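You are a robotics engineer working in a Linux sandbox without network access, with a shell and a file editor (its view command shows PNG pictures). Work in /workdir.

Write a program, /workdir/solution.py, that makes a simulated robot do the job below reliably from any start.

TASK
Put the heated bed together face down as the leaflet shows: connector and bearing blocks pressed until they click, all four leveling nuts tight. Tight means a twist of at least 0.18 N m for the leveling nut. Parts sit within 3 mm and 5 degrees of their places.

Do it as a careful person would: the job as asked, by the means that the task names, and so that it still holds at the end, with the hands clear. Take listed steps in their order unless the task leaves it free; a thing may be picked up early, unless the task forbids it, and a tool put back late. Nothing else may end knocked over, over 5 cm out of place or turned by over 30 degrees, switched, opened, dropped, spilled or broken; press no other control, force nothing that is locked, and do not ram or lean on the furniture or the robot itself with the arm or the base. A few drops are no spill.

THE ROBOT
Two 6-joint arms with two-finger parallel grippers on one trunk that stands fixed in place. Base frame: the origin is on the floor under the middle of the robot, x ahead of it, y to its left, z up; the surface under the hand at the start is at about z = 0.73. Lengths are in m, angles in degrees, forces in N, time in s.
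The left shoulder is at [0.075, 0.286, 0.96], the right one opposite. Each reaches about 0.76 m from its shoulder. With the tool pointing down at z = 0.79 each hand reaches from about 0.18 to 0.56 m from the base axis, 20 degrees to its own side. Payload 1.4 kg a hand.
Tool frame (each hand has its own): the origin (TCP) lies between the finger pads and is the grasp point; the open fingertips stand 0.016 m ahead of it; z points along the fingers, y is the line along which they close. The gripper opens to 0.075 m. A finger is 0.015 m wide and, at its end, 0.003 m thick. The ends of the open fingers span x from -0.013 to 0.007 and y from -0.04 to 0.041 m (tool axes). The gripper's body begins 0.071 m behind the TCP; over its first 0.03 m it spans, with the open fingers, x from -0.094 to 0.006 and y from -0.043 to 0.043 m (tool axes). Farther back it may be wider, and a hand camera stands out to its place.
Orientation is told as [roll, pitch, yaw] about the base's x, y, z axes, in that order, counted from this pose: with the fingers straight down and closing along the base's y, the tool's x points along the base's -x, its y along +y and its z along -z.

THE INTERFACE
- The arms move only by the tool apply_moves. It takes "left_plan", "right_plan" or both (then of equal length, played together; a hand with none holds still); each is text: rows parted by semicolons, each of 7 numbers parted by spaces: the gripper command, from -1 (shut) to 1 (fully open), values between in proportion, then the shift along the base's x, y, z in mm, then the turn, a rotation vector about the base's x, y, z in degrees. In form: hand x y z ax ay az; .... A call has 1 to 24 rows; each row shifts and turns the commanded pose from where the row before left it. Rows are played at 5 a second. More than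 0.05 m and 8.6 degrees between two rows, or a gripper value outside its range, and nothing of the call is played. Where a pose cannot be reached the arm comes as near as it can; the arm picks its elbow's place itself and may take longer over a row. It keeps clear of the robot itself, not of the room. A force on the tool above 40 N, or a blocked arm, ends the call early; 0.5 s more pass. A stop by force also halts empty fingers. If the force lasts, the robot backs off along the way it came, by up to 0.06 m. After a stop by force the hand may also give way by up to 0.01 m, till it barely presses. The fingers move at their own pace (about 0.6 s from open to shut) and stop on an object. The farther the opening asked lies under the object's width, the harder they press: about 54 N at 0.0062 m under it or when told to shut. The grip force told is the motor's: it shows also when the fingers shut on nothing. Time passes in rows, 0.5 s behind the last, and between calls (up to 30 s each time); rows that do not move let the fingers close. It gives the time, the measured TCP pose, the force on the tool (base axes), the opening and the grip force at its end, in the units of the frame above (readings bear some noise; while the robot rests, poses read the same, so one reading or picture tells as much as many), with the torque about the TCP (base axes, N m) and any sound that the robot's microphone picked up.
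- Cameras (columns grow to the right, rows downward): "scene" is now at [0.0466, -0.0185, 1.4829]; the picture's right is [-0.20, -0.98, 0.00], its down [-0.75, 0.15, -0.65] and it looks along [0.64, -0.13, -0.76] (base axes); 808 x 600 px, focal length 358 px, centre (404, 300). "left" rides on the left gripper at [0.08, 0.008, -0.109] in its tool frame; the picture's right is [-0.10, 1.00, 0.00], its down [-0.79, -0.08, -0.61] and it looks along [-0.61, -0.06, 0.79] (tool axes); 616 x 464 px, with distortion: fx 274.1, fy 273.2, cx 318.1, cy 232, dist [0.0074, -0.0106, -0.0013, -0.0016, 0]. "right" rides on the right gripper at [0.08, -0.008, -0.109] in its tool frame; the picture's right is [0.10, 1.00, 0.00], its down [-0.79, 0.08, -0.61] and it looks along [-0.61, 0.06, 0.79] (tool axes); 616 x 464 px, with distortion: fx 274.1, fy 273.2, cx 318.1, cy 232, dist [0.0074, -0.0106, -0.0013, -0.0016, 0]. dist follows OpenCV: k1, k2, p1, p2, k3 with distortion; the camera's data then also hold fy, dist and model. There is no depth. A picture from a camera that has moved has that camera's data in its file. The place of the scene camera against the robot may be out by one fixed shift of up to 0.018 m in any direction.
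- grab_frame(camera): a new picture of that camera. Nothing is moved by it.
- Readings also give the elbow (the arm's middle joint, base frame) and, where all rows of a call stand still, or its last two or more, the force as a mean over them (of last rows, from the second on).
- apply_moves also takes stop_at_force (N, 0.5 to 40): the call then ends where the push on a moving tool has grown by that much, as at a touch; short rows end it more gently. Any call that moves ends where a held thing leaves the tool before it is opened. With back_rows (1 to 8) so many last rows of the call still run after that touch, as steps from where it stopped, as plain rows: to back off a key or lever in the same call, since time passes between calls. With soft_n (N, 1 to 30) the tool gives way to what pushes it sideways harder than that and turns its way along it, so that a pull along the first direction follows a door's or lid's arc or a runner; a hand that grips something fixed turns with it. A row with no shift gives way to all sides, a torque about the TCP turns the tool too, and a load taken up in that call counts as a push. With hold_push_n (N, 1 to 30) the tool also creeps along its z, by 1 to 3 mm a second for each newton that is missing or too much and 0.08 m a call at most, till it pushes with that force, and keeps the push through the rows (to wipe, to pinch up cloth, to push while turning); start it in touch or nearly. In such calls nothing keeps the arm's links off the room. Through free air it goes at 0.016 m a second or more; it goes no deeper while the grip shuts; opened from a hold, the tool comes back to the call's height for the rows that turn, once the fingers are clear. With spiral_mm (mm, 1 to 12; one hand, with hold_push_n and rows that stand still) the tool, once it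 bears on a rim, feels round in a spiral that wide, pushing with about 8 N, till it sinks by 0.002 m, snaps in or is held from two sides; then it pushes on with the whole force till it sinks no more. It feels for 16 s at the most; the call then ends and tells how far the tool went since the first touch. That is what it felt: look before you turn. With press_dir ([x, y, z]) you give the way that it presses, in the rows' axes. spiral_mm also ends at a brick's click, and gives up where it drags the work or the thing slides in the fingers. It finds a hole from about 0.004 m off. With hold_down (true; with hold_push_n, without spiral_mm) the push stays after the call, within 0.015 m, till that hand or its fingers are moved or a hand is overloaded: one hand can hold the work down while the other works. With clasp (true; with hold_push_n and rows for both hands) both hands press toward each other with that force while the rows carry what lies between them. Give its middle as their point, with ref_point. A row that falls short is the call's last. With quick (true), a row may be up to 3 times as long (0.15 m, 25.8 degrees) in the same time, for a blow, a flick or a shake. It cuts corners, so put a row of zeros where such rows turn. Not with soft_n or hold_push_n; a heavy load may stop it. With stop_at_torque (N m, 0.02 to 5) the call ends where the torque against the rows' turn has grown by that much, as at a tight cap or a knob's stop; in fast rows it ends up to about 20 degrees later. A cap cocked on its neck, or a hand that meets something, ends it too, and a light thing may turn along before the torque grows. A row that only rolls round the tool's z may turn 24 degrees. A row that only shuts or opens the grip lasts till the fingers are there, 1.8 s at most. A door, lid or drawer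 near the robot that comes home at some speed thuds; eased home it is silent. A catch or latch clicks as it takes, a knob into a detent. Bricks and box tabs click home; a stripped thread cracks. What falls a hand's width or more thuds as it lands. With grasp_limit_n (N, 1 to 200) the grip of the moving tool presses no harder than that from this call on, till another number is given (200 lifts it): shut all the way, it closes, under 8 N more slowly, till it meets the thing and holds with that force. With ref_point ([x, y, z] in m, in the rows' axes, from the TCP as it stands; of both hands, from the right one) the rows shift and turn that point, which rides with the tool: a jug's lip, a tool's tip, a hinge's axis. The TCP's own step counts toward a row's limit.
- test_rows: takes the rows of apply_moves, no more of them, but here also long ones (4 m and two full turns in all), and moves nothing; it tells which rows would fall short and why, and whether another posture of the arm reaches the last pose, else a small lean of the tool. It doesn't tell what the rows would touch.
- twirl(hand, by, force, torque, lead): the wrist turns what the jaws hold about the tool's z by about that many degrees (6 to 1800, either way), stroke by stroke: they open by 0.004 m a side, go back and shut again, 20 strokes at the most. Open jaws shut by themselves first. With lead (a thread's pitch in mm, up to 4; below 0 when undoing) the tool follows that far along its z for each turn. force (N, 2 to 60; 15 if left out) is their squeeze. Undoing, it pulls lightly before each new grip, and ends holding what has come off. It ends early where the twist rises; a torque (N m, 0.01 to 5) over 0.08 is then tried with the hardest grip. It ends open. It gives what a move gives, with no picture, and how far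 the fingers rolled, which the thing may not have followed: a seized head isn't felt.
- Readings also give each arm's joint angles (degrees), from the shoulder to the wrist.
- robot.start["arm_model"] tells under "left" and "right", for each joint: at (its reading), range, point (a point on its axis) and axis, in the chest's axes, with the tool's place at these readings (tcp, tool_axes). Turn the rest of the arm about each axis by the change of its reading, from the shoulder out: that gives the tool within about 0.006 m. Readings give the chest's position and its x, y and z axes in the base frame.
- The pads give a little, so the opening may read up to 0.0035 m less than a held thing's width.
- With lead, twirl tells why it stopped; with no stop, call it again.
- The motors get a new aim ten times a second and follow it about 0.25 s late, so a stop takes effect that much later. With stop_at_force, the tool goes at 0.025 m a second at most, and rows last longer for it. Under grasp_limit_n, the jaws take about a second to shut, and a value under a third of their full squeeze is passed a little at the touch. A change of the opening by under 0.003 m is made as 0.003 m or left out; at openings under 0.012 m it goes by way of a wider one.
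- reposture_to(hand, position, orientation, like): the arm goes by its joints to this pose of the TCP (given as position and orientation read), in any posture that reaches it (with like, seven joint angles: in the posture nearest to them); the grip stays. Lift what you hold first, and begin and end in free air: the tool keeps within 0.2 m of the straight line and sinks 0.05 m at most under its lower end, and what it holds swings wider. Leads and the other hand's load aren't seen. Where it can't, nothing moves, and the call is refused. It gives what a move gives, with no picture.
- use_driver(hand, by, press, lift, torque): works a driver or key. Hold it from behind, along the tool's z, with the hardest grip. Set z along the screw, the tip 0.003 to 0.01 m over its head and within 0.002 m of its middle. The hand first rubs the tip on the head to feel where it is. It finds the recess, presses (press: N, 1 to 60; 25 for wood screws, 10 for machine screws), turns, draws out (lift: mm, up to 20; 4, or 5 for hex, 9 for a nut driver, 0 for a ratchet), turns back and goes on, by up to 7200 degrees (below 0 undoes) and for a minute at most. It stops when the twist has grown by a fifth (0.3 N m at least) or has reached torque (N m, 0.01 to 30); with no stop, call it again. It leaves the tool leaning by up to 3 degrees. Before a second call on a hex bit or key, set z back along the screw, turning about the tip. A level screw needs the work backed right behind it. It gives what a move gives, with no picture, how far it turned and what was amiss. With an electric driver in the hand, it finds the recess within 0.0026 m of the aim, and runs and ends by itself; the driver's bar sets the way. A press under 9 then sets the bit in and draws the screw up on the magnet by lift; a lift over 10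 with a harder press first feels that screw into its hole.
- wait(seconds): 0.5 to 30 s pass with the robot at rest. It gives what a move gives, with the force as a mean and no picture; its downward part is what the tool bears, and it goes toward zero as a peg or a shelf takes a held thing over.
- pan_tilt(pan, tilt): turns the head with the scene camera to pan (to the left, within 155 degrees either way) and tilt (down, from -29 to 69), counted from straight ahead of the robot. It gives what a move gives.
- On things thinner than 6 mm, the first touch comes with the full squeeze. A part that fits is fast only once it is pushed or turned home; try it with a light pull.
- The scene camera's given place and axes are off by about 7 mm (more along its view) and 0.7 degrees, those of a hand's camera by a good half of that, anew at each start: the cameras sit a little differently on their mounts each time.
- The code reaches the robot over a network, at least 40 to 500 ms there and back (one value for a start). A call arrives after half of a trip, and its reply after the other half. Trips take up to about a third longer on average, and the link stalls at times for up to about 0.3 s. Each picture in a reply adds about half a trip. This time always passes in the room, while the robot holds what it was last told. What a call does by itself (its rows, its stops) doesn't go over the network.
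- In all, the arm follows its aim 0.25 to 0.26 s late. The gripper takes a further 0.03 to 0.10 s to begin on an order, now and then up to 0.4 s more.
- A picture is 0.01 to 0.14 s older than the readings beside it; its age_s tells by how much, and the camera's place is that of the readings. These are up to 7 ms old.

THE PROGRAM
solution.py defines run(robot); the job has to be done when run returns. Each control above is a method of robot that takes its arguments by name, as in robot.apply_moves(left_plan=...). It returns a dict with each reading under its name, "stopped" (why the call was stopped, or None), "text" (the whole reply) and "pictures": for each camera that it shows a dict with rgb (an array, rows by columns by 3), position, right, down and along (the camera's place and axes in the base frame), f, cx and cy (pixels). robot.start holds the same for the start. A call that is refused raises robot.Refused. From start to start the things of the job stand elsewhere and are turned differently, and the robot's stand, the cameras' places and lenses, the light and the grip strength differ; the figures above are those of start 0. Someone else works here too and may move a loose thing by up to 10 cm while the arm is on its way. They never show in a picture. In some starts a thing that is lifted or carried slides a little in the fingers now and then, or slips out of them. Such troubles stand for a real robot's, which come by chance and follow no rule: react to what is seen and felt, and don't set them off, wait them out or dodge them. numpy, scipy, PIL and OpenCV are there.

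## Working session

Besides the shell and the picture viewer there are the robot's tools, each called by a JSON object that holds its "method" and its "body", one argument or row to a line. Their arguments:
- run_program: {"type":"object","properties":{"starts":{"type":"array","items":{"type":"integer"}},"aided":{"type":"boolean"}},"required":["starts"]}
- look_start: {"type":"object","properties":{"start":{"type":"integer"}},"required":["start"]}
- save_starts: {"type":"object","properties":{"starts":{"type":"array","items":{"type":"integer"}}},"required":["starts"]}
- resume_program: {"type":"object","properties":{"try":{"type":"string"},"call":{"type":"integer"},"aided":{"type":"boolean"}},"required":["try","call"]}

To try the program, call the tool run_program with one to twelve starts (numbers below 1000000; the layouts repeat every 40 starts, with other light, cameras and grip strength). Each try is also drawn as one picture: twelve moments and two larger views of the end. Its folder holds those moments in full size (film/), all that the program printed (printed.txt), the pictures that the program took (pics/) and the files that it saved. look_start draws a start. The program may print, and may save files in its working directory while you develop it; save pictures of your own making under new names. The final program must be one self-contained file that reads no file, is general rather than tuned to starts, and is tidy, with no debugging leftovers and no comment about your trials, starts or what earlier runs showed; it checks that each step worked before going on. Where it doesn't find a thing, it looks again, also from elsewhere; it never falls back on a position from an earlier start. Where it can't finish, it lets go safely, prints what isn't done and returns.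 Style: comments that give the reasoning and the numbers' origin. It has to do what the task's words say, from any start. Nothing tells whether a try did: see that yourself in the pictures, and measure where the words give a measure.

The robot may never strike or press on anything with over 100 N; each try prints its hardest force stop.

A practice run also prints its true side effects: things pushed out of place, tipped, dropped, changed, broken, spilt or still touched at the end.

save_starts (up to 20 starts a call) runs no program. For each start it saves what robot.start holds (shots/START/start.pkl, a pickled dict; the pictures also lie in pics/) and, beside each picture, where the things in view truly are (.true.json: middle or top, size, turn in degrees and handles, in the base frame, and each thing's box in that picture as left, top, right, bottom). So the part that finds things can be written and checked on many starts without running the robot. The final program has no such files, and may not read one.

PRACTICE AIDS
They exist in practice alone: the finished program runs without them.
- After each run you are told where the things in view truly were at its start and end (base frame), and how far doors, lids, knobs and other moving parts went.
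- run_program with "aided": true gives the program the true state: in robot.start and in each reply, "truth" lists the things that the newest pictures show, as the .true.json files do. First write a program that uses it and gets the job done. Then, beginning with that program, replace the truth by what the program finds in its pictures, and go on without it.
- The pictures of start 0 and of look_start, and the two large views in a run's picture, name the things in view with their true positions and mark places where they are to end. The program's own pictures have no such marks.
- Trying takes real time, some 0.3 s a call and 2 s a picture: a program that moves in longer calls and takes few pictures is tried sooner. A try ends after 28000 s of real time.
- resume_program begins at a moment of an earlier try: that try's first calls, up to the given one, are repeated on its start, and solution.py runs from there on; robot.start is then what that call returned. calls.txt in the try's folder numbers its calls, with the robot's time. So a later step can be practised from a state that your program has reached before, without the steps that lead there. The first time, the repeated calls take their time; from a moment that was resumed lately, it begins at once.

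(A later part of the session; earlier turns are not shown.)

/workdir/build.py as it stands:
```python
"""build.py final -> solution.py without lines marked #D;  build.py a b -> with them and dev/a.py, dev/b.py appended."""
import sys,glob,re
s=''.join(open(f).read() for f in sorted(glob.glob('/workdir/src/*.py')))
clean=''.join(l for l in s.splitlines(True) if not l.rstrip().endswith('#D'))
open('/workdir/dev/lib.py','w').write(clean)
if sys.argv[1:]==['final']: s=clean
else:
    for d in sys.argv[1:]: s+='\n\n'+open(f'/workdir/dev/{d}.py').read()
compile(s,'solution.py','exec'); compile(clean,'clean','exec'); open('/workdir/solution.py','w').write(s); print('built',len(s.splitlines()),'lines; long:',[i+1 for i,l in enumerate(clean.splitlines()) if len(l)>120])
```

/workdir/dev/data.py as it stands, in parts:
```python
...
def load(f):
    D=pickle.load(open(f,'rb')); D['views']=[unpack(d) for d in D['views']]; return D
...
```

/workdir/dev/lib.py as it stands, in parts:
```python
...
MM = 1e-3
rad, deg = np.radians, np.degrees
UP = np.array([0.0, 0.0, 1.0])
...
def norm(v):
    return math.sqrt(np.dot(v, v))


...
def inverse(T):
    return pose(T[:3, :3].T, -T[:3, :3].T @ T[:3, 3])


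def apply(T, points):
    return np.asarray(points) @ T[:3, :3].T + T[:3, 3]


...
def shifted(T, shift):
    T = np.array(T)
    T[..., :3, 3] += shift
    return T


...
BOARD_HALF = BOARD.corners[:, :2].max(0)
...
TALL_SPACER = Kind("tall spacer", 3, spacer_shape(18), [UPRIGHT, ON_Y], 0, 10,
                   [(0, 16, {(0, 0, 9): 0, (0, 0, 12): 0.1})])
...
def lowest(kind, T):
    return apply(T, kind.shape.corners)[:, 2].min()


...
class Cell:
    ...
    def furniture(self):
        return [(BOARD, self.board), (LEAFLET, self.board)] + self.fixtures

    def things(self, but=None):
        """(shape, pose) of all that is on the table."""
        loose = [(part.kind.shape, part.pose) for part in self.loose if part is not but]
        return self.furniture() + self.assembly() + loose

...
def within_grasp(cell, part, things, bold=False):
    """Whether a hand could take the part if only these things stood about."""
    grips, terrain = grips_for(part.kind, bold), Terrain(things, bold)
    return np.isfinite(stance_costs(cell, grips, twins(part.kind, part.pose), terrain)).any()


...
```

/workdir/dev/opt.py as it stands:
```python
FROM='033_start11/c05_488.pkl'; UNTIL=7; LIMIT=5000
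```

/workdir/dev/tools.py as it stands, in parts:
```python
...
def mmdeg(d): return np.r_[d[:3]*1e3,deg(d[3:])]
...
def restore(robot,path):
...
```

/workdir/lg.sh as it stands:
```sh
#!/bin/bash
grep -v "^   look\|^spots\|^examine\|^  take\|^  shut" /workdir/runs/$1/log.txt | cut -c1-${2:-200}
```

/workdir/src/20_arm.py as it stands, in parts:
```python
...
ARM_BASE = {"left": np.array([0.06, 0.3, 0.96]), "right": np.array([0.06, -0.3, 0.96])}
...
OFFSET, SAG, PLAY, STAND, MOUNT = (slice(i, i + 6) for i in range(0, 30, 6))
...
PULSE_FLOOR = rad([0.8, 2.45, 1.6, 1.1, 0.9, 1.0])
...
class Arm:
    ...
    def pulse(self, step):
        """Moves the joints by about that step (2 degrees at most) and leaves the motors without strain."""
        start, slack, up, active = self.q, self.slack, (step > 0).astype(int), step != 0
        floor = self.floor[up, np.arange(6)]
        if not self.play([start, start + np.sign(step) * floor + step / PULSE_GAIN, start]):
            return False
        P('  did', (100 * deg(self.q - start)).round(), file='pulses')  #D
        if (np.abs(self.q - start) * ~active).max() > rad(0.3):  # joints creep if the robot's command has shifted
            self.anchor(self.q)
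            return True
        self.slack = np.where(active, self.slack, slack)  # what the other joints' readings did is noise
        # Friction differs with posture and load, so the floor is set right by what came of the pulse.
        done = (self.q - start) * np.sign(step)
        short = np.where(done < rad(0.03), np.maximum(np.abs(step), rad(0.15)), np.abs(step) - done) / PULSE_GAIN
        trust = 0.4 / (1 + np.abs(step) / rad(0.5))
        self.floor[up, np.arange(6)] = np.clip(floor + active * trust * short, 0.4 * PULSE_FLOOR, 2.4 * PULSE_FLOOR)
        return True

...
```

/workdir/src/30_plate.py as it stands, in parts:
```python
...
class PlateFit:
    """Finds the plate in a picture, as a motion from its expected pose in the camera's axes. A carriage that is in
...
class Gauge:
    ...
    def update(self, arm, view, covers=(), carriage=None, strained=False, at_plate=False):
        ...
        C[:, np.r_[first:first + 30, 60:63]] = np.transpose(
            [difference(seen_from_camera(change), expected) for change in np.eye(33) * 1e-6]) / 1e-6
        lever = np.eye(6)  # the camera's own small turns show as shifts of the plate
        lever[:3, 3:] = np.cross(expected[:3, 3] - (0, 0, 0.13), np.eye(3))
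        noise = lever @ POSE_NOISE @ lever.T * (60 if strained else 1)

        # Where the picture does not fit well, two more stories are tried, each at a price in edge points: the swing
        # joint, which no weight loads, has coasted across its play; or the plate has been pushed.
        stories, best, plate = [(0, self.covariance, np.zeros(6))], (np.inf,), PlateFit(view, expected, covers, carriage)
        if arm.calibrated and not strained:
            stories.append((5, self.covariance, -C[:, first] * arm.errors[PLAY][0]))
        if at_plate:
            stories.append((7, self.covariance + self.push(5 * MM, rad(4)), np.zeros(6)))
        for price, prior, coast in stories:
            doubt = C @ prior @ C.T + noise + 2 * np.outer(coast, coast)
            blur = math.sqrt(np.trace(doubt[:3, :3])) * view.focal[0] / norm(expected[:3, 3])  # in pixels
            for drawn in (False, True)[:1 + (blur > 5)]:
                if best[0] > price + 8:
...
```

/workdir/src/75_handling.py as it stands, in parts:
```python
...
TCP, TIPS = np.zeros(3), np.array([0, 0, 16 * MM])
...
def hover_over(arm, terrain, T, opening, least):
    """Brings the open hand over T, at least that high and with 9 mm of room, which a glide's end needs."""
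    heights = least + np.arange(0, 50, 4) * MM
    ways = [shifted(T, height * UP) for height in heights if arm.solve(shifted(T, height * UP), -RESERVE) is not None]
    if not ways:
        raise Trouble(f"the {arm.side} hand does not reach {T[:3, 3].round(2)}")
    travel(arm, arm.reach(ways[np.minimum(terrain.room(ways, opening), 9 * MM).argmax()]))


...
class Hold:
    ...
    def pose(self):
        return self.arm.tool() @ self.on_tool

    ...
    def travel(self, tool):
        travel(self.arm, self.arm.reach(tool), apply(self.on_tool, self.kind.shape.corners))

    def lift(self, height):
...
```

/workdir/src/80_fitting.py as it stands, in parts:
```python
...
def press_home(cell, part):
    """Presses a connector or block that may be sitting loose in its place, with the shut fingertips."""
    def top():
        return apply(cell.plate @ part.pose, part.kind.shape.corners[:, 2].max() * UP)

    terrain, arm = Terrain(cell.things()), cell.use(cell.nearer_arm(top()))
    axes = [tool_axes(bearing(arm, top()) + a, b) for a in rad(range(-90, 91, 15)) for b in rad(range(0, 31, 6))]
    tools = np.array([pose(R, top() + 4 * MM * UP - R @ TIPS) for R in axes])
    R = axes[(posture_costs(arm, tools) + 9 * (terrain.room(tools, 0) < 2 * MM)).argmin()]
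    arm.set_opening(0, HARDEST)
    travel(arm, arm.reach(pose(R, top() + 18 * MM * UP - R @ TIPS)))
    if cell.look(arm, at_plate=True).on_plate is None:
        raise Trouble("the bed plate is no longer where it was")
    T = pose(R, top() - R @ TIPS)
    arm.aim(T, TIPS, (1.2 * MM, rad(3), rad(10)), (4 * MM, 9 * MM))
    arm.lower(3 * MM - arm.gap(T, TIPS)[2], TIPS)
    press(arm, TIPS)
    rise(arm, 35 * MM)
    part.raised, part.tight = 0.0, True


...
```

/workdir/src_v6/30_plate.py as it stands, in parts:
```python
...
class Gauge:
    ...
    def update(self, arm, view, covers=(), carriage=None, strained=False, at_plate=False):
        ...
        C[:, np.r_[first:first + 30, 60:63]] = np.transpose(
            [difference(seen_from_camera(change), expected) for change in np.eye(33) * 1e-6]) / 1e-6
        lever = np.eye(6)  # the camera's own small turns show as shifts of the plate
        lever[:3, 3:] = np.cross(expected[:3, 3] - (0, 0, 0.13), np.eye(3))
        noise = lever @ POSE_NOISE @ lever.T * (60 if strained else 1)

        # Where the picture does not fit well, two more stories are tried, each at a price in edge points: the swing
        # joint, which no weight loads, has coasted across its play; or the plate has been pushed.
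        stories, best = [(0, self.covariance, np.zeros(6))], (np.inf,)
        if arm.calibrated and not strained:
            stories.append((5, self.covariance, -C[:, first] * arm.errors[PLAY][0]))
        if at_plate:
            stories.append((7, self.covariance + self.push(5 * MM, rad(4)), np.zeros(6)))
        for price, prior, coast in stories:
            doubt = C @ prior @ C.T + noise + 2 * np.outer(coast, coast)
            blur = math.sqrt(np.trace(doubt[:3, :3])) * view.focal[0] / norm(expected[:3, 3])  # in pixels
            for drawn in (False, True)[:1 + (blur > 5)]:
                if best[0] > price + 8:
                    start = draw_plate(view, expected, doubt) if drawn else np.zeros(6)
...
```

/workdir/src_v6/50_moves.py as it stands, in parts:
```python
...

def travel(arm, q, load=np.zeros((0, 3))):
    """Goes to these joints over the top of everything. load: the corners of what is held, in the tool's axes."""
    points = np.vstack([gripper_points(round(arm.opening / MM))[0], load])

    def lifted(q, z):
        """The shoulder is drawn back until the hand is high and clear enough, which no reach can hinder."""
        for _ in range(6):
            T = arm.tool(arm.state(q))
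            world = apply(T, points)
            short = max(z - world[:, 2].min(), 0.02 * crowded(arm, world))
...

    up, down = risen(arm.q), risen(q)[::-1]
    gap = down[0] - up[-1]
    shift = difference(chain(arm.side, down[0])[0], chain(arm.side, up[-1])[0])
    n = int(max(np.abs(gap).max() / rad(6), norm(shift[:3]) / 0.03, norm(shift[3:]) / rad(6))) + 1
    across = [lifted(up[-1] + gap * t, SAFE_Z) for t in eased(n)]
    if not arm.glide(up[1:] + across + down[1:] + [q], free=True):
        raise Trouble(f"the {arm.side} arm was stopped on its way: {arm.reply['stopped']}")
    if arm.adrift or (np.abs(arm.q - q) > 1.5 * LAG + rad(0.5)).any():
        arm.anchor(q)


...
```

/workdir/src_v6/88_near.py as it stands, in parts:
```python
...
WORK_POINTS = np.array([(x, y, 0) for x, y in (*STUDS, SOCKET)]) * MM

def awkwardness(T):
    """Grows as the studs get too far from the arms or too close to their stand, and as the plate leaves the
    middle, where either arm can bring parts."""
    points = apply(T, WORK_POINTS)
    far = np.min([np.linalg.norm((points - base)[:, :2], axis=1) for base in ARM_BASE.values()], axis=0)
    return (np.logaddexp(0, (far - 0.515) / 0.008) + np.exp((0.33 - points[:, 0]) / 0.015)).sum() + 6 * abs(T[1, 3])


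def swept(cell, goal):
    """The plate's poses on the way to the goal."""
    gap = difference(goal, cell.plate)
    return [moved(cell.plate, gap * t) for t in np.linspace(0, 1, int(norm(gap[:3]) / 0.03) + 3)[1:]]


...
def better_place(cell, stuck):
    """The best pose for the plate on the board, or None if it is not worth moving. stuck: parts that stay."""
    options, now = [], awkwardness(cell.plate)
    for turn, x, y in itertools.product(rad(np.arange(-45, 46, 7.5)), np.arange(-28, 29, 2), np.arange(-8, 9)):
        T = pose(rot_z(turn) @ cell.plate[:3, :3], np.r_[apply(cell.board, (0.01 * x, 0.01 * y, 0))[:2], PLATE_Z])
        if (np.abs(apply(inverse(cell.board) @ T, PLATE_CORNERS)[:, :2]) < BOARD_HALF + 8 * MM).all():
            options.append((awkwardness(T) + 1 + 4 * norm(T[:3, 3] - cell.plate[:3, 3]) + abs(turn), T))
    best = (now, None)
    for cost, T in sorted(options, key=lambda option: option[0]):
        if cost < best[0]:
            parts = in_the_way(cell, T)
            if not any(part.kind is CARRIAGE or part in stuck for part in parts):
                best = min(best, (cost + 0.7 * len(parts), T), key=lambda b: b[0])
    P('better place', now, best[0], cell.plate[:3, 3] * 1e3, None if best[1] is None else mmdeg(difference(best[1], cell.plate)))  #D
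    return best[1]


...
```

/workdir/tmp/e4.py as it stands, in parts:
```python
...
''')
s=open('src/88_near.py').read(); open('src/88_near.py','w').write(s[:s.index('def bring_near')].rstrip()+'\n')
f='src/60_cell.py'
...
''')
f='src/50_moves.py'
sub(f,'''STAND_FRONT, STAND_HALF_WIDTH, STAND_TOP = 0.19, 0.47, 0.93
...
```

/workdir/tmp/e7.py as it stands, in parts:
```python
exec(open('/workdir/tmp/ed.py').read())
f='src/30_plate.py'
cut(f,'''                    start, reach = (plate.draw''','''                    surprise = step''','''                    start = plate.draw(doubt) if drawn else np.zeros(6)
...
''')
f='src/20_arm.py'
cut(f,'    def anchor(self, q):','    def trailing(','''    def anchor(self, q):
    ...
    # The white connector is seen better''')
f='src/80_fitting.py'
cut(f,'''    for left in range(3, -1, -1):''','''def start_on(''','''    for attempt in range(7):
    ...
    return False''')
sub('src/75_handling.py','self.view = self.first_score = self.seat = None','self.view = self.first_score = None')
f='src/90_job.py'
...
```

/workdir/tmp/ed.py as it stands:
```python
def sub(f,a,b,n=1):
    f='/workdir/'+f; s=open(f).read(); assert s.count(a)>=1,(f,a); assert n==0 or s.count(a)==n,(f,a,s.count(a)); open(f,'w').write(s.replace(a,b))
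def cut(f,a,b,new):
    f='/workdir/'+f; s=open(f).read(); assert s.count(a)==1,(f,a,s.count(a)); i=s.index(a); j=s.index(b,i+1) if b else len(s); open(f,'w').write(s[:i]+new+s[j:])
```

```bash
cd /workdir; ./lg.sh 034_start11 170; cut -c1-110 runs/034_start11/pulses.txt | head -110
```

```text
SAVED c05_488 call 488 cpu 0.86
===== 907.9 tall spacer final cost 2.28 left from [367.3 383.2 739.2] 0.11 to [ 517.3 -122.9  748. ] 0.0 tilts 35.95 36.0 [-5.3  0.  19.3] 16.0 [-43.  70.  49.  24.  -1. 
  try 956.8 looks 3 miss [-0.4 -0.   0.   0.1 -0.1  1.4] height 4.11
  at [ 1.2 -0.2 21.6  0.1 -0.2  0.8] read [ 0.4 -0.2 20.8] [-1.8, 1.6, 1.1]
   depth fix [-0.6  0.7  0.3]
  at [ 1.4 -0.2 16.   0.2 -0.6  0.8] read [ 0.8  0.1 14. ] [0.3, 0.3, 2.1]
  at [ 2.2 -0.2 12.5  0.3 -0.8  1. ] read [ 1.   0.2 10.8] [-2.0, 1.8, 4.3]
  in place? tall spacer 0.82 [ 0.1  0.1  0.6  0.3 -1.8  0. ] 83 #531 TRUE-mine [ 1.1 -0.4  1. ] tilt 0 yaw 0
SAVED c06_531 call 531 cpu 4.38
===== 974.3 carriage final cost 3.58 left from [596.2 209.3 755.4] 0.09 to [ 477.6 -191.   766. ] 0.0 tilts 35.93 36.0 [-55.   47.3  10.3] 22.0 [-50.  60.  66.  19. -14. 
  try 1053.8 looks 5 miss [-2.   0.2  0.   0.4  0.3  0.1] height 1.44
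  at [ 0.9 -0.2  9.9  0.8 -0.2 -0.5] read [0.1 0.3 8.6] [-1.9, 1.5, 2.6]
   depth fix [-0.4  0.7  0.2]
  try 1085.0 looks 3 miss [ 0.2 -0.1  0.   0.5 -0.2  0. ] height 2.49
  at [-0.6 -0.7  4.5  0.3 -0.   0.1] read [-1.4 -0.4  3.5] [-0.3, 0.4, 0.8]
   depth fix [ 0.2 -0.4 -0.1]
  in place? carriage 0.63 [-0.6  0.7  0.2 -0.  -0.1  0.1] 162 #613 TRUE-mine [ 0. -0.  1.] tilt 0 yaw 0
SAVED c07_613 call 613 cpu 10.95
END 613 1093.5 cpu 10.95
aim 0 [ 4.5  1.6  0.   0.4 -0.9  0.1] h -3.33 step [  0. -86.   0.   0.   0.   0.]
  did [ 10. -85.   5.   6. -13.   0.]
aim 1 [ 4.9  1.6  0.   0.5 -0.9  0. ] h 0.08 step [   0.   47.    0. -199.    0.   -9.]
  did [  26.  124.   12. -219.   -3.  -59.]
aim 2 [ 0.5 -1.6  0.  -0.2  0.4  0.3] h -2.13 step [  0. -38.   0.   0. -54.  49.]
  did [ 21. -55.   1.  12. -86.  16.]
aim 3 [ 0.6 -0.4  0.   0.5  0.5  0.4] h -0.03 step [0. 0. 0. 0. 0. 0.]
aim 0 [ 2.  -0.3  0.   0.8  0.7  0.3] h -0.03 step [  0.  29.   0. -72. -26.   0.]
  did [  13.  102.    6. -130.  -30.   -8.]
aim 1 [-0.8 -1.1  0.   0.7  1.5  0.4] h -2.42 step [  0. -60.   0.  47. -22.   0.]
  did [  7. -60.   2.  -2. -12.  -8.]
aim 2 [-0.7 -1.2  0.   0.7  1.6  0.5] h 0.06 step [  0.   0.   0.  44. -23.  11.]
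  did [ 34.  -1.   1.   2. -49.  -2.]
anchor left 929.2 [-0.1 -0.1  0.   0.   0.1  0.1]
aim 3 [-0.3 -1.3  0.   1.2  1.6  0.4] h 0.26 step [  0.   0.   0.  28. -44.   0.]
  did [  5.  -2.  -2.  27. -50.   1.]
aim 4 [ 0.1 -0.2  0.   1.6  1.5  0.5] h 0.03 step [0. 0. 0. 0. 0. 0.]
aim 0 [ 2.3  0.7  0.   0.  -0.3  0.2] h 14.65 step [  0. 108.   0. -34.  49. -54.]
  did [ -5.  78. -10. -19.  71. -69.]
aim 1 [ 0.1 -0.5  0.  -0.6  0.5  0.4] h 7.41 step [ 0. 34.  0.  0.  0.  0.]
  did [-2. 14. 22. -1.  1. -0.]
aim 2 [ 0.7 -0.9  0.  -0.6  0.5  0.4] h 4.59 step [  0.   0.   0. -32.   0.  35.]
  did [ 4.  2. -8. -9.  0. 45.]
aim 3 [ 0.2 -0.6  0.  -0.4  0.4  0. ] h 5.0 step [  0.   0.   0. -16.   0.  38.]
  did [ -4.  -3.   6. -11.   0.  56.]
aim 4 [ 0.7  0.2  0.  -0.1  0.2 -0.4] h 5.08 step [  0.   0.   0. -12.  17.   0.]
  did [ -4.  -1.   1. -19.  50.   2.]
aim 5 [-0.6 -0.2  0.  -0.3  0.6 -0.7] h 5.43 step [ 0.  0.  0.  0.  0. 64.]
  did [ 1.  0. -1.  0. -2. 78.]
aim 6 [-0.2  0.2  0.   0.   0.2 -1.3] h 5.45 step [0. 0. 0. 0. 0. 0.]
aim 0 [-1.  -0.6  0.  -0.1  0.4 -1.5] h 4.41 step [  0.   0.   0.  10. -39.  40.]
  did [ -5.   1.  -2.  37. -30.  53.]
aim 1 [ 1.  -0.4  0.   0.  -0.1 -1.8] h 3.64 step [  0.   0.   0. -29.   0. -43.]
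  did [  1.   1.  -5. -14.   0. -49.]
aim 2 [ 0.1 -0.3  0.  -0.1  0.2 -1.5] h 4.12 step [0. 0. 0. 0. 0. 0.]
aim 0 [0.7 2.  0.  0.4 0.4 0.6] h -0.0 step [0. 0. 0. 0. 0. 0.]
aim 0 [ 2.3  1.4  0.   0.2 -0.2  0.6] h 5.0 step [  0.  73.   0. -58.  75.  25.]
  did [ -3.  59.  -1. -78.  71.   9.]
aim 1 [-0.5  0.5  0.  -0.2  0.6  0.2] h 1.62 step [0. 0. 0. 0. 0. 0.]
aim 0 [ 1.2 -0.   0.  -0.3  0.   0.2] h 6.62 step [ 0. 76.  0.  0.  0.  0.]
  did [-4. 56.  4. -7.  3.  2.]
aim 1 [ 1.3  0.2  0.  -0.3  0.   0.2] h 1.77 step [0. 0. 0. 0. 0. 0.]
aim 0 [ 3.  -0.4  0.  -0.5 -0.5  0.2] h 6.77 step [  0.  99.   0. -93.  24.  26.]
  did [   3.   93.   -3. -124.   16.   27.]
aim 1 [-1.   0.4  0.  -0.2  0.5 -0.1] h 1.29 step [0. 0. 0. 0. 0. 0.]
aim 0 [ 0.7 -0.2  0.  -0.4 -0.1 -0.1] h 6.29 step [ 0. 72.  0.  0.  0.  0.]
  did [-4. 76.  3.  1.  2.  1.]
aim 1 [ 1.1 -0.1  0.  -0.4 -0.1 -0.1] h -0.3 step [0. 0. 0. 0. 0. 0.]
aim 0 [ 2.2 -0.5  0.  -0.5 -0.4 -0.1] h 2.94 step [  0.  52.   0. -73.   9.   0.]
  did [ -2.  63.  -3. -71.  17.   0.]
aim 1 [-0.1 -0.   0.  -0.5  0.1 -0.2] h -0.94 step [0. 0. 0. 0. 0. 0.]
aim 0 [ 1.  -1.3  0.  -0.3  0.1 -0.4] h -1.41 step [  0.   0.   0. -40. -49.   0.]
  did [  4.  -2.   5. -17. -67.   0.]
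aim 1 [ 1.  -0.1  0.   0.1  0.1 -0.2] h -1.39 step [  0. -14.   0.   0.   0.   0.]
  did [-1. -1. -1.  0. -0.  0.]
aim 2 [ 0.9 -0.1  0.   0.1  0.1 -0.2] h -1.33 step [  0. -14.   0.   0.   0.   0.]
  did [ 3. -0.  1.  0. -2. -1.]
aim 3 [ 0.9 -0.3  0.   0.1  0.1 -0.2] h -1.38 step [  0. -14.   0.   0.   0.   0.]
  did [-3. -5.  3.  1.  2.  1.]
aim 4 [ 1.1 -0.1  0.   0.1  0.  -0.2] h -1.53 step [  0. -16.   0.   0.   0.   0.]
  did [-5. -1. -5. -1. -0.  2.]
anchor left 1007.8 [-0.   0.7 -0.3  1.4  0.2  0.3]
aim 0 [ 2.4 -2.3  0.  -0.6 -0.6 -0.1] h 7.25 step [  0.  58.   0. -97.   9. -27.]
  did [  6.  69.   7. -23.   9. -29.]
aim 1 [ 1.2 -2.6  0.  -0.6 -0.3 -0. ] h 0.05 step [  0.   0.   0. -86. -38.   0.]
  did [  1.  -1.   3. -22. -20.   2.]
aim 2 [ 0.8 -2.2  0.  -0.5 -0.2 -0. ] h 0.53 step [  0.   0.   0. -67. -22.   0.]
  did [ -3.   5.  -3.  -7. -24.  -1.]
aim 3 [ 1.5 -1.2  0.  -0.3 -0.3  0.1] h 0.37 step [  0.   0.   0. -57.  29.   0.]
  did [  2.  -1.   6. -14.  34.   0.]
aim 4 [ 0.7 -1.5  0.  -0.3 -0.2  0. ] h 0.44 step [  0.   0.   0. -49. -29.   0.]
  did [  0.   1.  -1.  19. -13.   1.]
aim 5 [ 1.  -2.   0.  -0.4 -0.2  0. ] h -0.08 step [  0.   0.   0. -67. -17.   0.]
  did [  3.   2.  -3. -24. -19.  -1.]
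aim 6 [ 0.6 -1.1  0.  -0.2 -0.2  0.1] h 0.63 step [  0.   0.   0. -39.  -5.   0.]
  did [-3.  0.  1.  0. -0.  1.]
aim 0 [ 1.3  0.6  0.  -0.1 -0.1  0.2] h 1.58 step [  0.   0.   0. -13.  54.   0.]
  did [ 4.  1.  1. 10. 61. -0.]
aim 1 [-0.  -1.   0.  -0.4  0.1 -0.1] h 1.12 step [  0.   0.   0. -24. -36.   0.]
  did [ -1.  -3.   3.  14. -39.  -1.]
aim 2 [ 1.  -0.9  0.  -0.4 -0.1  0.1] h 0.8 step [  0.   0.   0. -42.  24.   0.]
  did [-8.  1.  1. -8. 31. -0.]
aim 3 [ 1.3 -0.4  0.  -0.4  0.   0.1] h 0.85 step [  0.   0.   0. -35.  18.   0.]
  did [ 2.  3. -1. -2. 28. -1.]
aim 4 [ 0.2 -1.1  0.  -0.6  0.2 -0.1] h 0.59 step [  0.   0.   0. -32. -32.   0.]
  did [  2.  -3.   5.   6. -40.   2.]
aim 5 [ 1.  -1.1  0.  -0.5  0.   0. ] h 0.36 step [  0.   0.   0. -45.   0.   0.]
  did [ -3.   3.   2. -39.   0.   2.]
aim 6 [ 0.4  0.   0.  -0.3  0.2  0. ] h 0.99 step [  0. -25.   0.   0.   0.   0.]
  did [ 4. -3. 20. -0. -2. -3.]
aim 0 [ 0.5 -0.5  0.  -0.3  0.2  0. ] h -0.03 step [  0. -28.   0. -23.   0.   0.]
  did [-1. -1. -0.  0. -0.  1.]
aim 1 [ 0.7 -0.4  0.  -0.3  0.1  0. ] h -0.03 step [  0. -27.   0. -24.  23.   0.]
  did [-13.   0.  -3.  -1.  21.   1.]
aim 2 [ 1.6  0.5  0.  -0.3  0.2  0.1] h 0.19 step [  0. -26.   0. -20.  39.   0.]
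  did [ 1. -1.  0. -0. 10. -0.]
aim 3 [ 1.2  0.3  0.  -0.3  0.2  0.1] h 0.19 step [  0. -27.   0. -19.  28.   0.]
  did [ 11.   0.   5. -15.  19.   1.]
aim 4 [-0.5 -0.8  0.  -0.4  0.4 -0.2] h 0.27 step [  0. -31.   0.   0. -40. -13.]
  did [  3.  -3.  -1.  29. -49.  -9.]
aim 5 [ 0.7 -0.9  0.  -0.4  0.1  0.1] h -0.41 step [  0. -28.   0. -36.   0.   0.]
  did [  1. -64.  -2. -22.   1.   0.]
aim 6 [ 0.2 -0.1  0.  -0.2  0.2  0.1] h 6.76 step [ 0. 27.  0.  0.  0.  0.]
  did [-2. 29.  1. 40. -0. -1.]
anchor left 1043.4 [ 0.   0.   0.1  0.3 -0.   0. ]
aim 0 [ 2.1 -2.3  0.  -0.7 -0.2  0.1] h 1.52 step [  0.   0.   0. -96.   0.   0.]
  did [  7.   0.   4. -46.  -7.  -1.]
aim 1 [ 0.8 -1.6  0.  -0.4  0.   0.1] h 2.54 step [  0.   0.   0. -56. -11.  17.]
  did [  1.   1.   1.  -9. -12.  19.]
aim 2 [ 0.9 -1.3  0.  -0.2 -0.1 -0. ] h 2.48 step [  0.   0.   0. -49.   0.   0.]
```

```bash
cd /workdir
cat > tmp/e8.py <<'E'
exec(open('/workdir/tmp/ed.py').read())
f='src/50_moves.py'
sub(f,'''def travel(arm, q, load=np.zeros((0, 3))):
    """Goes to these joints over the top of everything. load: the corners of what is held, in the tool's axes."""''',
'''def travel(arm, q, load=np.zeros((0, 3)), exact=False):
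    """Goes to these joints over the top of everything. load: the corners of what is held, in the tool's axes.
    exact: fine work follows, which even a small shift of the robot's command would spoil."""''')
sub(f,'if arm.adrift or (np','if exact or arm.adrift or (np')
f='src/75_handling.py'
sub(f,'9 * MM).argmax()]))','9 * MM).argmax()]), exact=True)')
sub(f,'self.kind.shape.corners))\n','self.kind.shape.corners), exact=True)\n')
sub('src/80_fitting.py','top() + 18 * MM * UP - R @ TIPS)))','top() + 18 * MM * UP - R @ TIPS)), exact=True)')
sub('src/20_arm.py','0.4 * PULSE_FLOOR, 2.4 * PULSE_FLOOR)','0.4 * PULSE_FLOOR, 3 * PULSE_FLOOR)')
E
python3 tmp/e8.py; ./lg.sh 033_start24 200 | grep "=====\|TROUBLE\|better\|drag" | cut -c1-200; ls runs/033_start24/*.pkl; cat > tmp/t24.py <<'E'
exec(open('/workdir/tmp/rl.py').read())
cell=restore(None,sorted(glob.glob('/workdir/runs/033_start24/c05*.pkl'))[0])
for p in cell.loose: print(p.kind.name,p.centre*1e3)
p=[p for p in cell.loose if p.kind is TALL_SPACER][0]; T0=p.pose.copy(); print(lowest(p.kind,T0))
for a in cell.arms.values(): print(mmdeg(a.errors[STAND]),deg(a.errors[OFFSET]))
for d in (0,2,4,6,8,12):
    p.pose=shifted(T0,(-d*MM,0,0)); print(d,within_grasp(cell,p,cell.things(),True),within_grasp(cell,p,cell.furniture(),True))
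E
OMP_NUM_THREADS=1 timeout 200 python3 -u tmp/t24.py
```

```text
better place 2.06 2.06 [399.4 -65.4 748. ] None
===== 159.8 strain relief  cost 5.0 left from [572.8  35.9 748.9] 0.67 to [301.7  -4.4 730. ] 0.0 tilts 24.67 24.0 [22.  27.7 18.5] 16.9 [-45.  32. 125.   3.  -7. -16.]
===== 230.7 strain relief final cost 1.91 right from [300.8  18.2 735.2] 0.38 to [475.9 -51.3 748. ] 0.0 tilts 6.2 6.0 [22.  21.8 19.4] 16.9 [ 25.  58.  67.  52.  -3. -61.]
===== 361.9 connector  cost 11.62 right from [575.3 -47.9 747.6] 89.98 to [399.2 102.7 736. ] 90.0 tilts 23.98 24.0 [ -0.  -13.   18.7] 18.0 [ 52.  54.  80.  23.  -6. -22.]
===== 418.1 connector  cost 7.6 left from [390.2  94.4 735.6] 90.13 to [ 308.4 -148.4  742. ] 0.0 tilts 36.13 54.0 [ -0.  -13.4  21.9] 18.0 [-60.  43. 119. -33.  -0.  -3.]
===== 476.0 connector final cost 1.67 right from [ 307.1 -147.8  751.1] 0.32 to [ 445.2 -102.6  746. ] 0.0 tilts 0.32 0.0 [ 0.   0.  26.5] 18.0 [ 22.  51.  79.  49.   3. -59.]
===== 467.6 short spacer final cost 2.96 left from [527.3 225.  734.7] 0.03 to [475.5 -52.5 753. ] 0.0 tilts 18.03 18.0 [-4.2  0.  20.3] 16.0 [-39.  70.  43.  54.  -9. -28.]
===== 603.8 tall spacer final cost 1.59 right from [ 619.4 -113.7  751. ] 0.25 to [ 411.7 -143.2  748. ] 0.0 tilts 30.25 30.0 [-4.5  0.  19.8] 16.0 [ 24.  27. 129.  -6.   3.  -1.]
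===== 652.5 tall spacer final cost 1.22 left from [511.5  54.1 750.3] 0.16 to [321.9 -79.5 748. ] 0.0 tilts 17.92 18.0 [-2.8  0.  20.6] 16.0 [-54.  47.  88.  30.   0.   1.]
TROUBLE no grip brings the tall spacer to its place @ do do mount choose_carry 737.1 assemble do
TROUBLE no grip brings the tall spacer to its place @ do do mount choose_carry 787.6 assemble do
TROUBLE no grip brings the tall spacer to its place @ do do mount choose_carry 833.3 assemble do
===== 870.1 carriage final cost 6.91 left from [686.8 -34.2 757.4] 0.1 to [398.2 -65.5 766. ] 0.0 tilts 48.04 48.0 [-55.   46.5   7. ] 22.0 [-58.  37. 120. -19.  17.  13.]
===== 881.0 bearing block final cost 1.05 right from [ 515.3 -170.6  754.3] 0.08 to [412.2 -47.4 768. ] 0.0 tilts 6.08 6.0 [-0.  -0.6 20. ] 26.0 [ 32.  46.  84.  47.  -3. -69.]
TROUBLE the right arm was stopped on its way: stopped in row 6 (right hand): the held thing left the tool; the commanded pose is now the measured one @ do do mount put_on travel travel 975.2 assemble 
===== 1025.2 bearing block final cost 1.05 right from [ 525.7 -180.8  754.2] 0.98 to [412.2 -47.9 768. ] 0.0 tilts 5.77 6.0 [-0.  -0.6 20. ] 26.0 [ 32.  46.  84.  47.  -3. -69.]
===== 1068.2 bearing block final cost 1.58 right from [ 407.2 -418.8  753.9] 0.38 to [387.  -83.8 768. ] 0.0 tilts 30.27 30.0 [-4.5  0.  21.8] 32.0 [ 30.  25. 124.   3.  15.  20.]
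runs/033_start24/c00_114.pkl
runs/033_start24/c01_207.pkl
runs/033_start24/c02_369.pkl
runs/033_start24/c03_406.pkl
runs/033_start24/c04_443.pkl
runs/033_start24/c05_474.pkl
runs/033_start24/c05_502.pkl
runs/033_start24/c05_529.pkl
runs/033_start24/c06_556.pkl
runs/033_start24/c07_611.pkl
runs/033_start24/c07_654.pkl
runs/033_start24/c08_686.pkl
runs/033_start24/c09_717.pkl
runs/033_start24/looks.pkl
tall spacer [737.2  57.6 749.4]
carriage [686.8 -34.2 757.4]
bearing block [ 407.2 -418.8  753.9]
bearing block [ 515.3 -170.6  754.3]
leveling nut [ 358.9 -357.   748.3]
leveling nut [ 270.4 -337.6  747.8]
leveling nut [ 339.  -209.9  747.5]
leveling nut [ 472.7 -329.6  747.3]
0.741612062777217
[-4.9  2.   0.8 -0.3 -1.  -0. ] [-1.   0.8 -0.3 -2.5  0.6  3.7]
[ 4.   0.6 -3.6 -0.1 -0.5  0. ] [ 0.2 -0.2 -0.1  1.3 -2.3  1.4]
0 False False
2 False False
4 False False
6 False False
8 False False
12 False False
```

```bash
cd /workdir; cat > tmp/e9.py <<'E'
exec(open('/workdir/tmp/ed.py').read())
f='src/88_near.py'
cut(f,'def awkwardness(T):','def swept(','''def awkwardness(T, board):
    """Grows as the studs get too far from the arms or too close to their stand; as they stand out over the board's
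    edge, where pressing tips the plate; and as the plate leaves the middle, where either arm can bring parts."""
    points = apply(T, WORK_POINTS)
    far = np.min([np.linalg.norm((points - base)[:, :2], axis=1) for base in ARM_BASE.values()], axis=0)
    out = (np.abs(apply(inverse(board), points)[:, :2]) - BOARD_HALF).max(1)
    costs = np.logaddexp(0, (far - 0.515) / 0.008) + np.exp((0.33 - points[:, 0]) / 0.015)
    return (costs + np.logaddexp(0, out / 0.003 + 1)).sum() + 6 * abs(T[1, 3])


''')
sub(f,'awkwardness(cell.plate)','awkwardness(cell.plate, cell.board)')
sub(f,'''            options.append((awkwardness(T) + 1 + 4 * norm(T[:3, 3] - cell.plate[:3, 3]) + abs(turn), T))''',
'''            effort = 1 + 4 * norm(T[:3, 3] - cell.plate[:3, 3]) + abs(turn)
            options.append((awkwardness(T, cell.board) + effort, T))''')
sub('src/30_plate.py','''        stories, best, plate = [(0, self.covariance, np.zeros(6))], (np.inf,), PlateFit(view, expected, covers, carriage)
''','''        stories, best = [(0, self.covariance, np.zeros(6))], (np.inf,)
        plate = PlateFit(view, expected, covers, carriage)
''')
E
python3 tmp/e9.py; python3 build.py final; (OMP_NUM_THREADS=1 timeout 250 python3 -u tmp/mock.py 24 11 2 > tmp/mk1.txt 2>&1 &) ; OMP_NUM_THREADS=1 timeout 250 python3 -u tmp/mock.py 6 7 12 > tmp/mk2.txt 2>&1; sleep 20; grep -h "better\|TROUBLE\|Error\|Traceback\|drag \|^---\|done\|together" tmp/mk1.txt tmp/mk2.txt | cut -c1-160 | head -40; cat > tmp/far.py <<'E'
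import glob,json,numpy as np
for n in range(40):
    th={}
    for f in glob.glob(f'/workdir/shots/{n}/**/*.true.json',recursive=True):
        d=json.load(open(f)); d=d if isinstance(d,list) else d.get('things',d)
        for t in d:
            if 'centre' in t and 'board' not in t['name'] and 'plate' not in t['name']: th[(t['name'],tuple(np.round(t['centre'],2)))]=t
    r=[(round(min(np.hypot(t['centre'][0]-.06,t['centre'][1]-s) for s in(.3,-.3)),3),t['name'],t.get('tilt')) for t in th.values()]
    r=[x for x in sorted(r,reverse=True) if x[0]>.655]
    if r: print(n,r)
E
python3 tmp/far.py
```

```text
built 2688 lines; long: []
Traceback (most recent call last):
KeyError: 'two troubles'
   TROUBLE(the strain relief does not go on; assemble do mount put_on fit_relief start_on) relir5 
   TROUBLE(the strain relief does not go on; assemble do mount put_on fit_relief start_on) | 1047s calls 485 pics 187 cpu 21
15 [(np.float64(0.708), 'hex key', 0), (np.float64(0.662), 'leveling nut', 0)]
24 [(np.float64(0.711), 'tall bed spacer', 0), (np.float64(0.682), 'bed carriage', 0)]
25 [(np.float64(0.665), 'leveling nut', 0)]
```

```bash
cd /workdir; cut -c1-260 tmp/mk1.txt | head -30; cut -c1-260 tmp/mk2.txt | head
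```

```text
24 aside:tall14 
   LIMIT([-20.  83.  18.  26.   6.   5.] ['set_down', 'travel', 'travel', 'glide']) DRAG reli~l7 relir3 conn~r12 conn~r8 connr2 shorl3 tallr1 talll1 tallr2 carrl5 blocr1 blocr1 nutr1 [r17/170] nutr1 
   HIT(-1 row 0/19 at [ 452.7 -129.   774.8] ['take', 'take', 'hover_over']) [r17/180] nutr1 [r17/170] nutr1 [r12/180] | 2449s calls 1097 pics 232 cpu 36
11 aside:leve3 DRAG reli~l5 relir2 conn~l9 connr2 shorr2 tallr1 talll2 talll3 carrl4 blocr1 bloc~r6 blocr1 nutr1 [r17/160] nutr1 [r12/180] nutr1 [r12/180] nutr2 [r17/160] 
   HIT(-1 row 0/19 at [ 496.1 -166.5  769. ] ['<module>', 'run', 'park']) | 2428s calls 1074 pics 220 cpu 36
Traceback (most recent call last):
  File "/workdir/tmp/mock.py", line 127, in <module>
    with contextlib.redirect_stdout(None if not VERB else sys.stdout): run(r)
                                                                       ~~~^^^
  File "<string>", line 2708, in run
  File "<string>", line 2693, in assemble
  File "/workdir/tmp/mock.py", line 16, in checkpoint
    if sum('TROUBLE' in o for o in OUT)>1: raise KeyError('two troubles')
                                           ^^^^^^^^^^^^^^^^^^^^^^^^^^^^^^
KeyError: 'two troubles'
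2 aside:bear2 DRAG relir4 
   TROUBLE(the strain relief does not go on; assemble do mount put_on fit_relief start_on) relir5 
   TROUBLE(the strain relief does not go on; assemble do mount put_on fit_relief start_on) | 1047s calls 485 pics 187 cpu 21
6 aside:tall2 aside:leve3 DRAG relil3 conn~l11 conn~l7 connl2 shorl2 talll1 talll1 tall~r7 tallr1 carrl3 blocr1 blocr1 nutr2 [r17/170] nutl1 [l12/180] nutr2 [l17/140] nutr1 [r17/140] | 2432s calls 1070 pics 233 cpu 45
7 aside:bear2 DRAG relil2 conn~l8 connl2 shorl2 talll1 tallr1 talll2 carrl1 blocr1 blocr1 nutl1 [l17/180] nutl2 [l17/170] nutr1 [r17/170] nutr1 [r12/180] | 2377s calls 1060 pics 226 cpu 31
12 aside:leve3 aside:leve3 DRAG relir4 conn~l9 connr2 shorl2 tallr1 tallr3 talll2 carrl3 blocr1 blocr6 nutr1 [r12/180] nutr1 [r17/150] nutr1 
   HIT(-1 row 0/20 at [471.6 -99.6 767.7] ['take', 'take', 'hover_over']) [r17/180] nutr1 [r17/170] | 2411s calls 1082 pics 237 cpu 38
```

```bash
cd /workdir; printf "LIMIT=2600\nUNTIL=10\n" > dev/opt.py; python3 build.py tools full skip opt
```

```text
built 2823 lines; long: []
```

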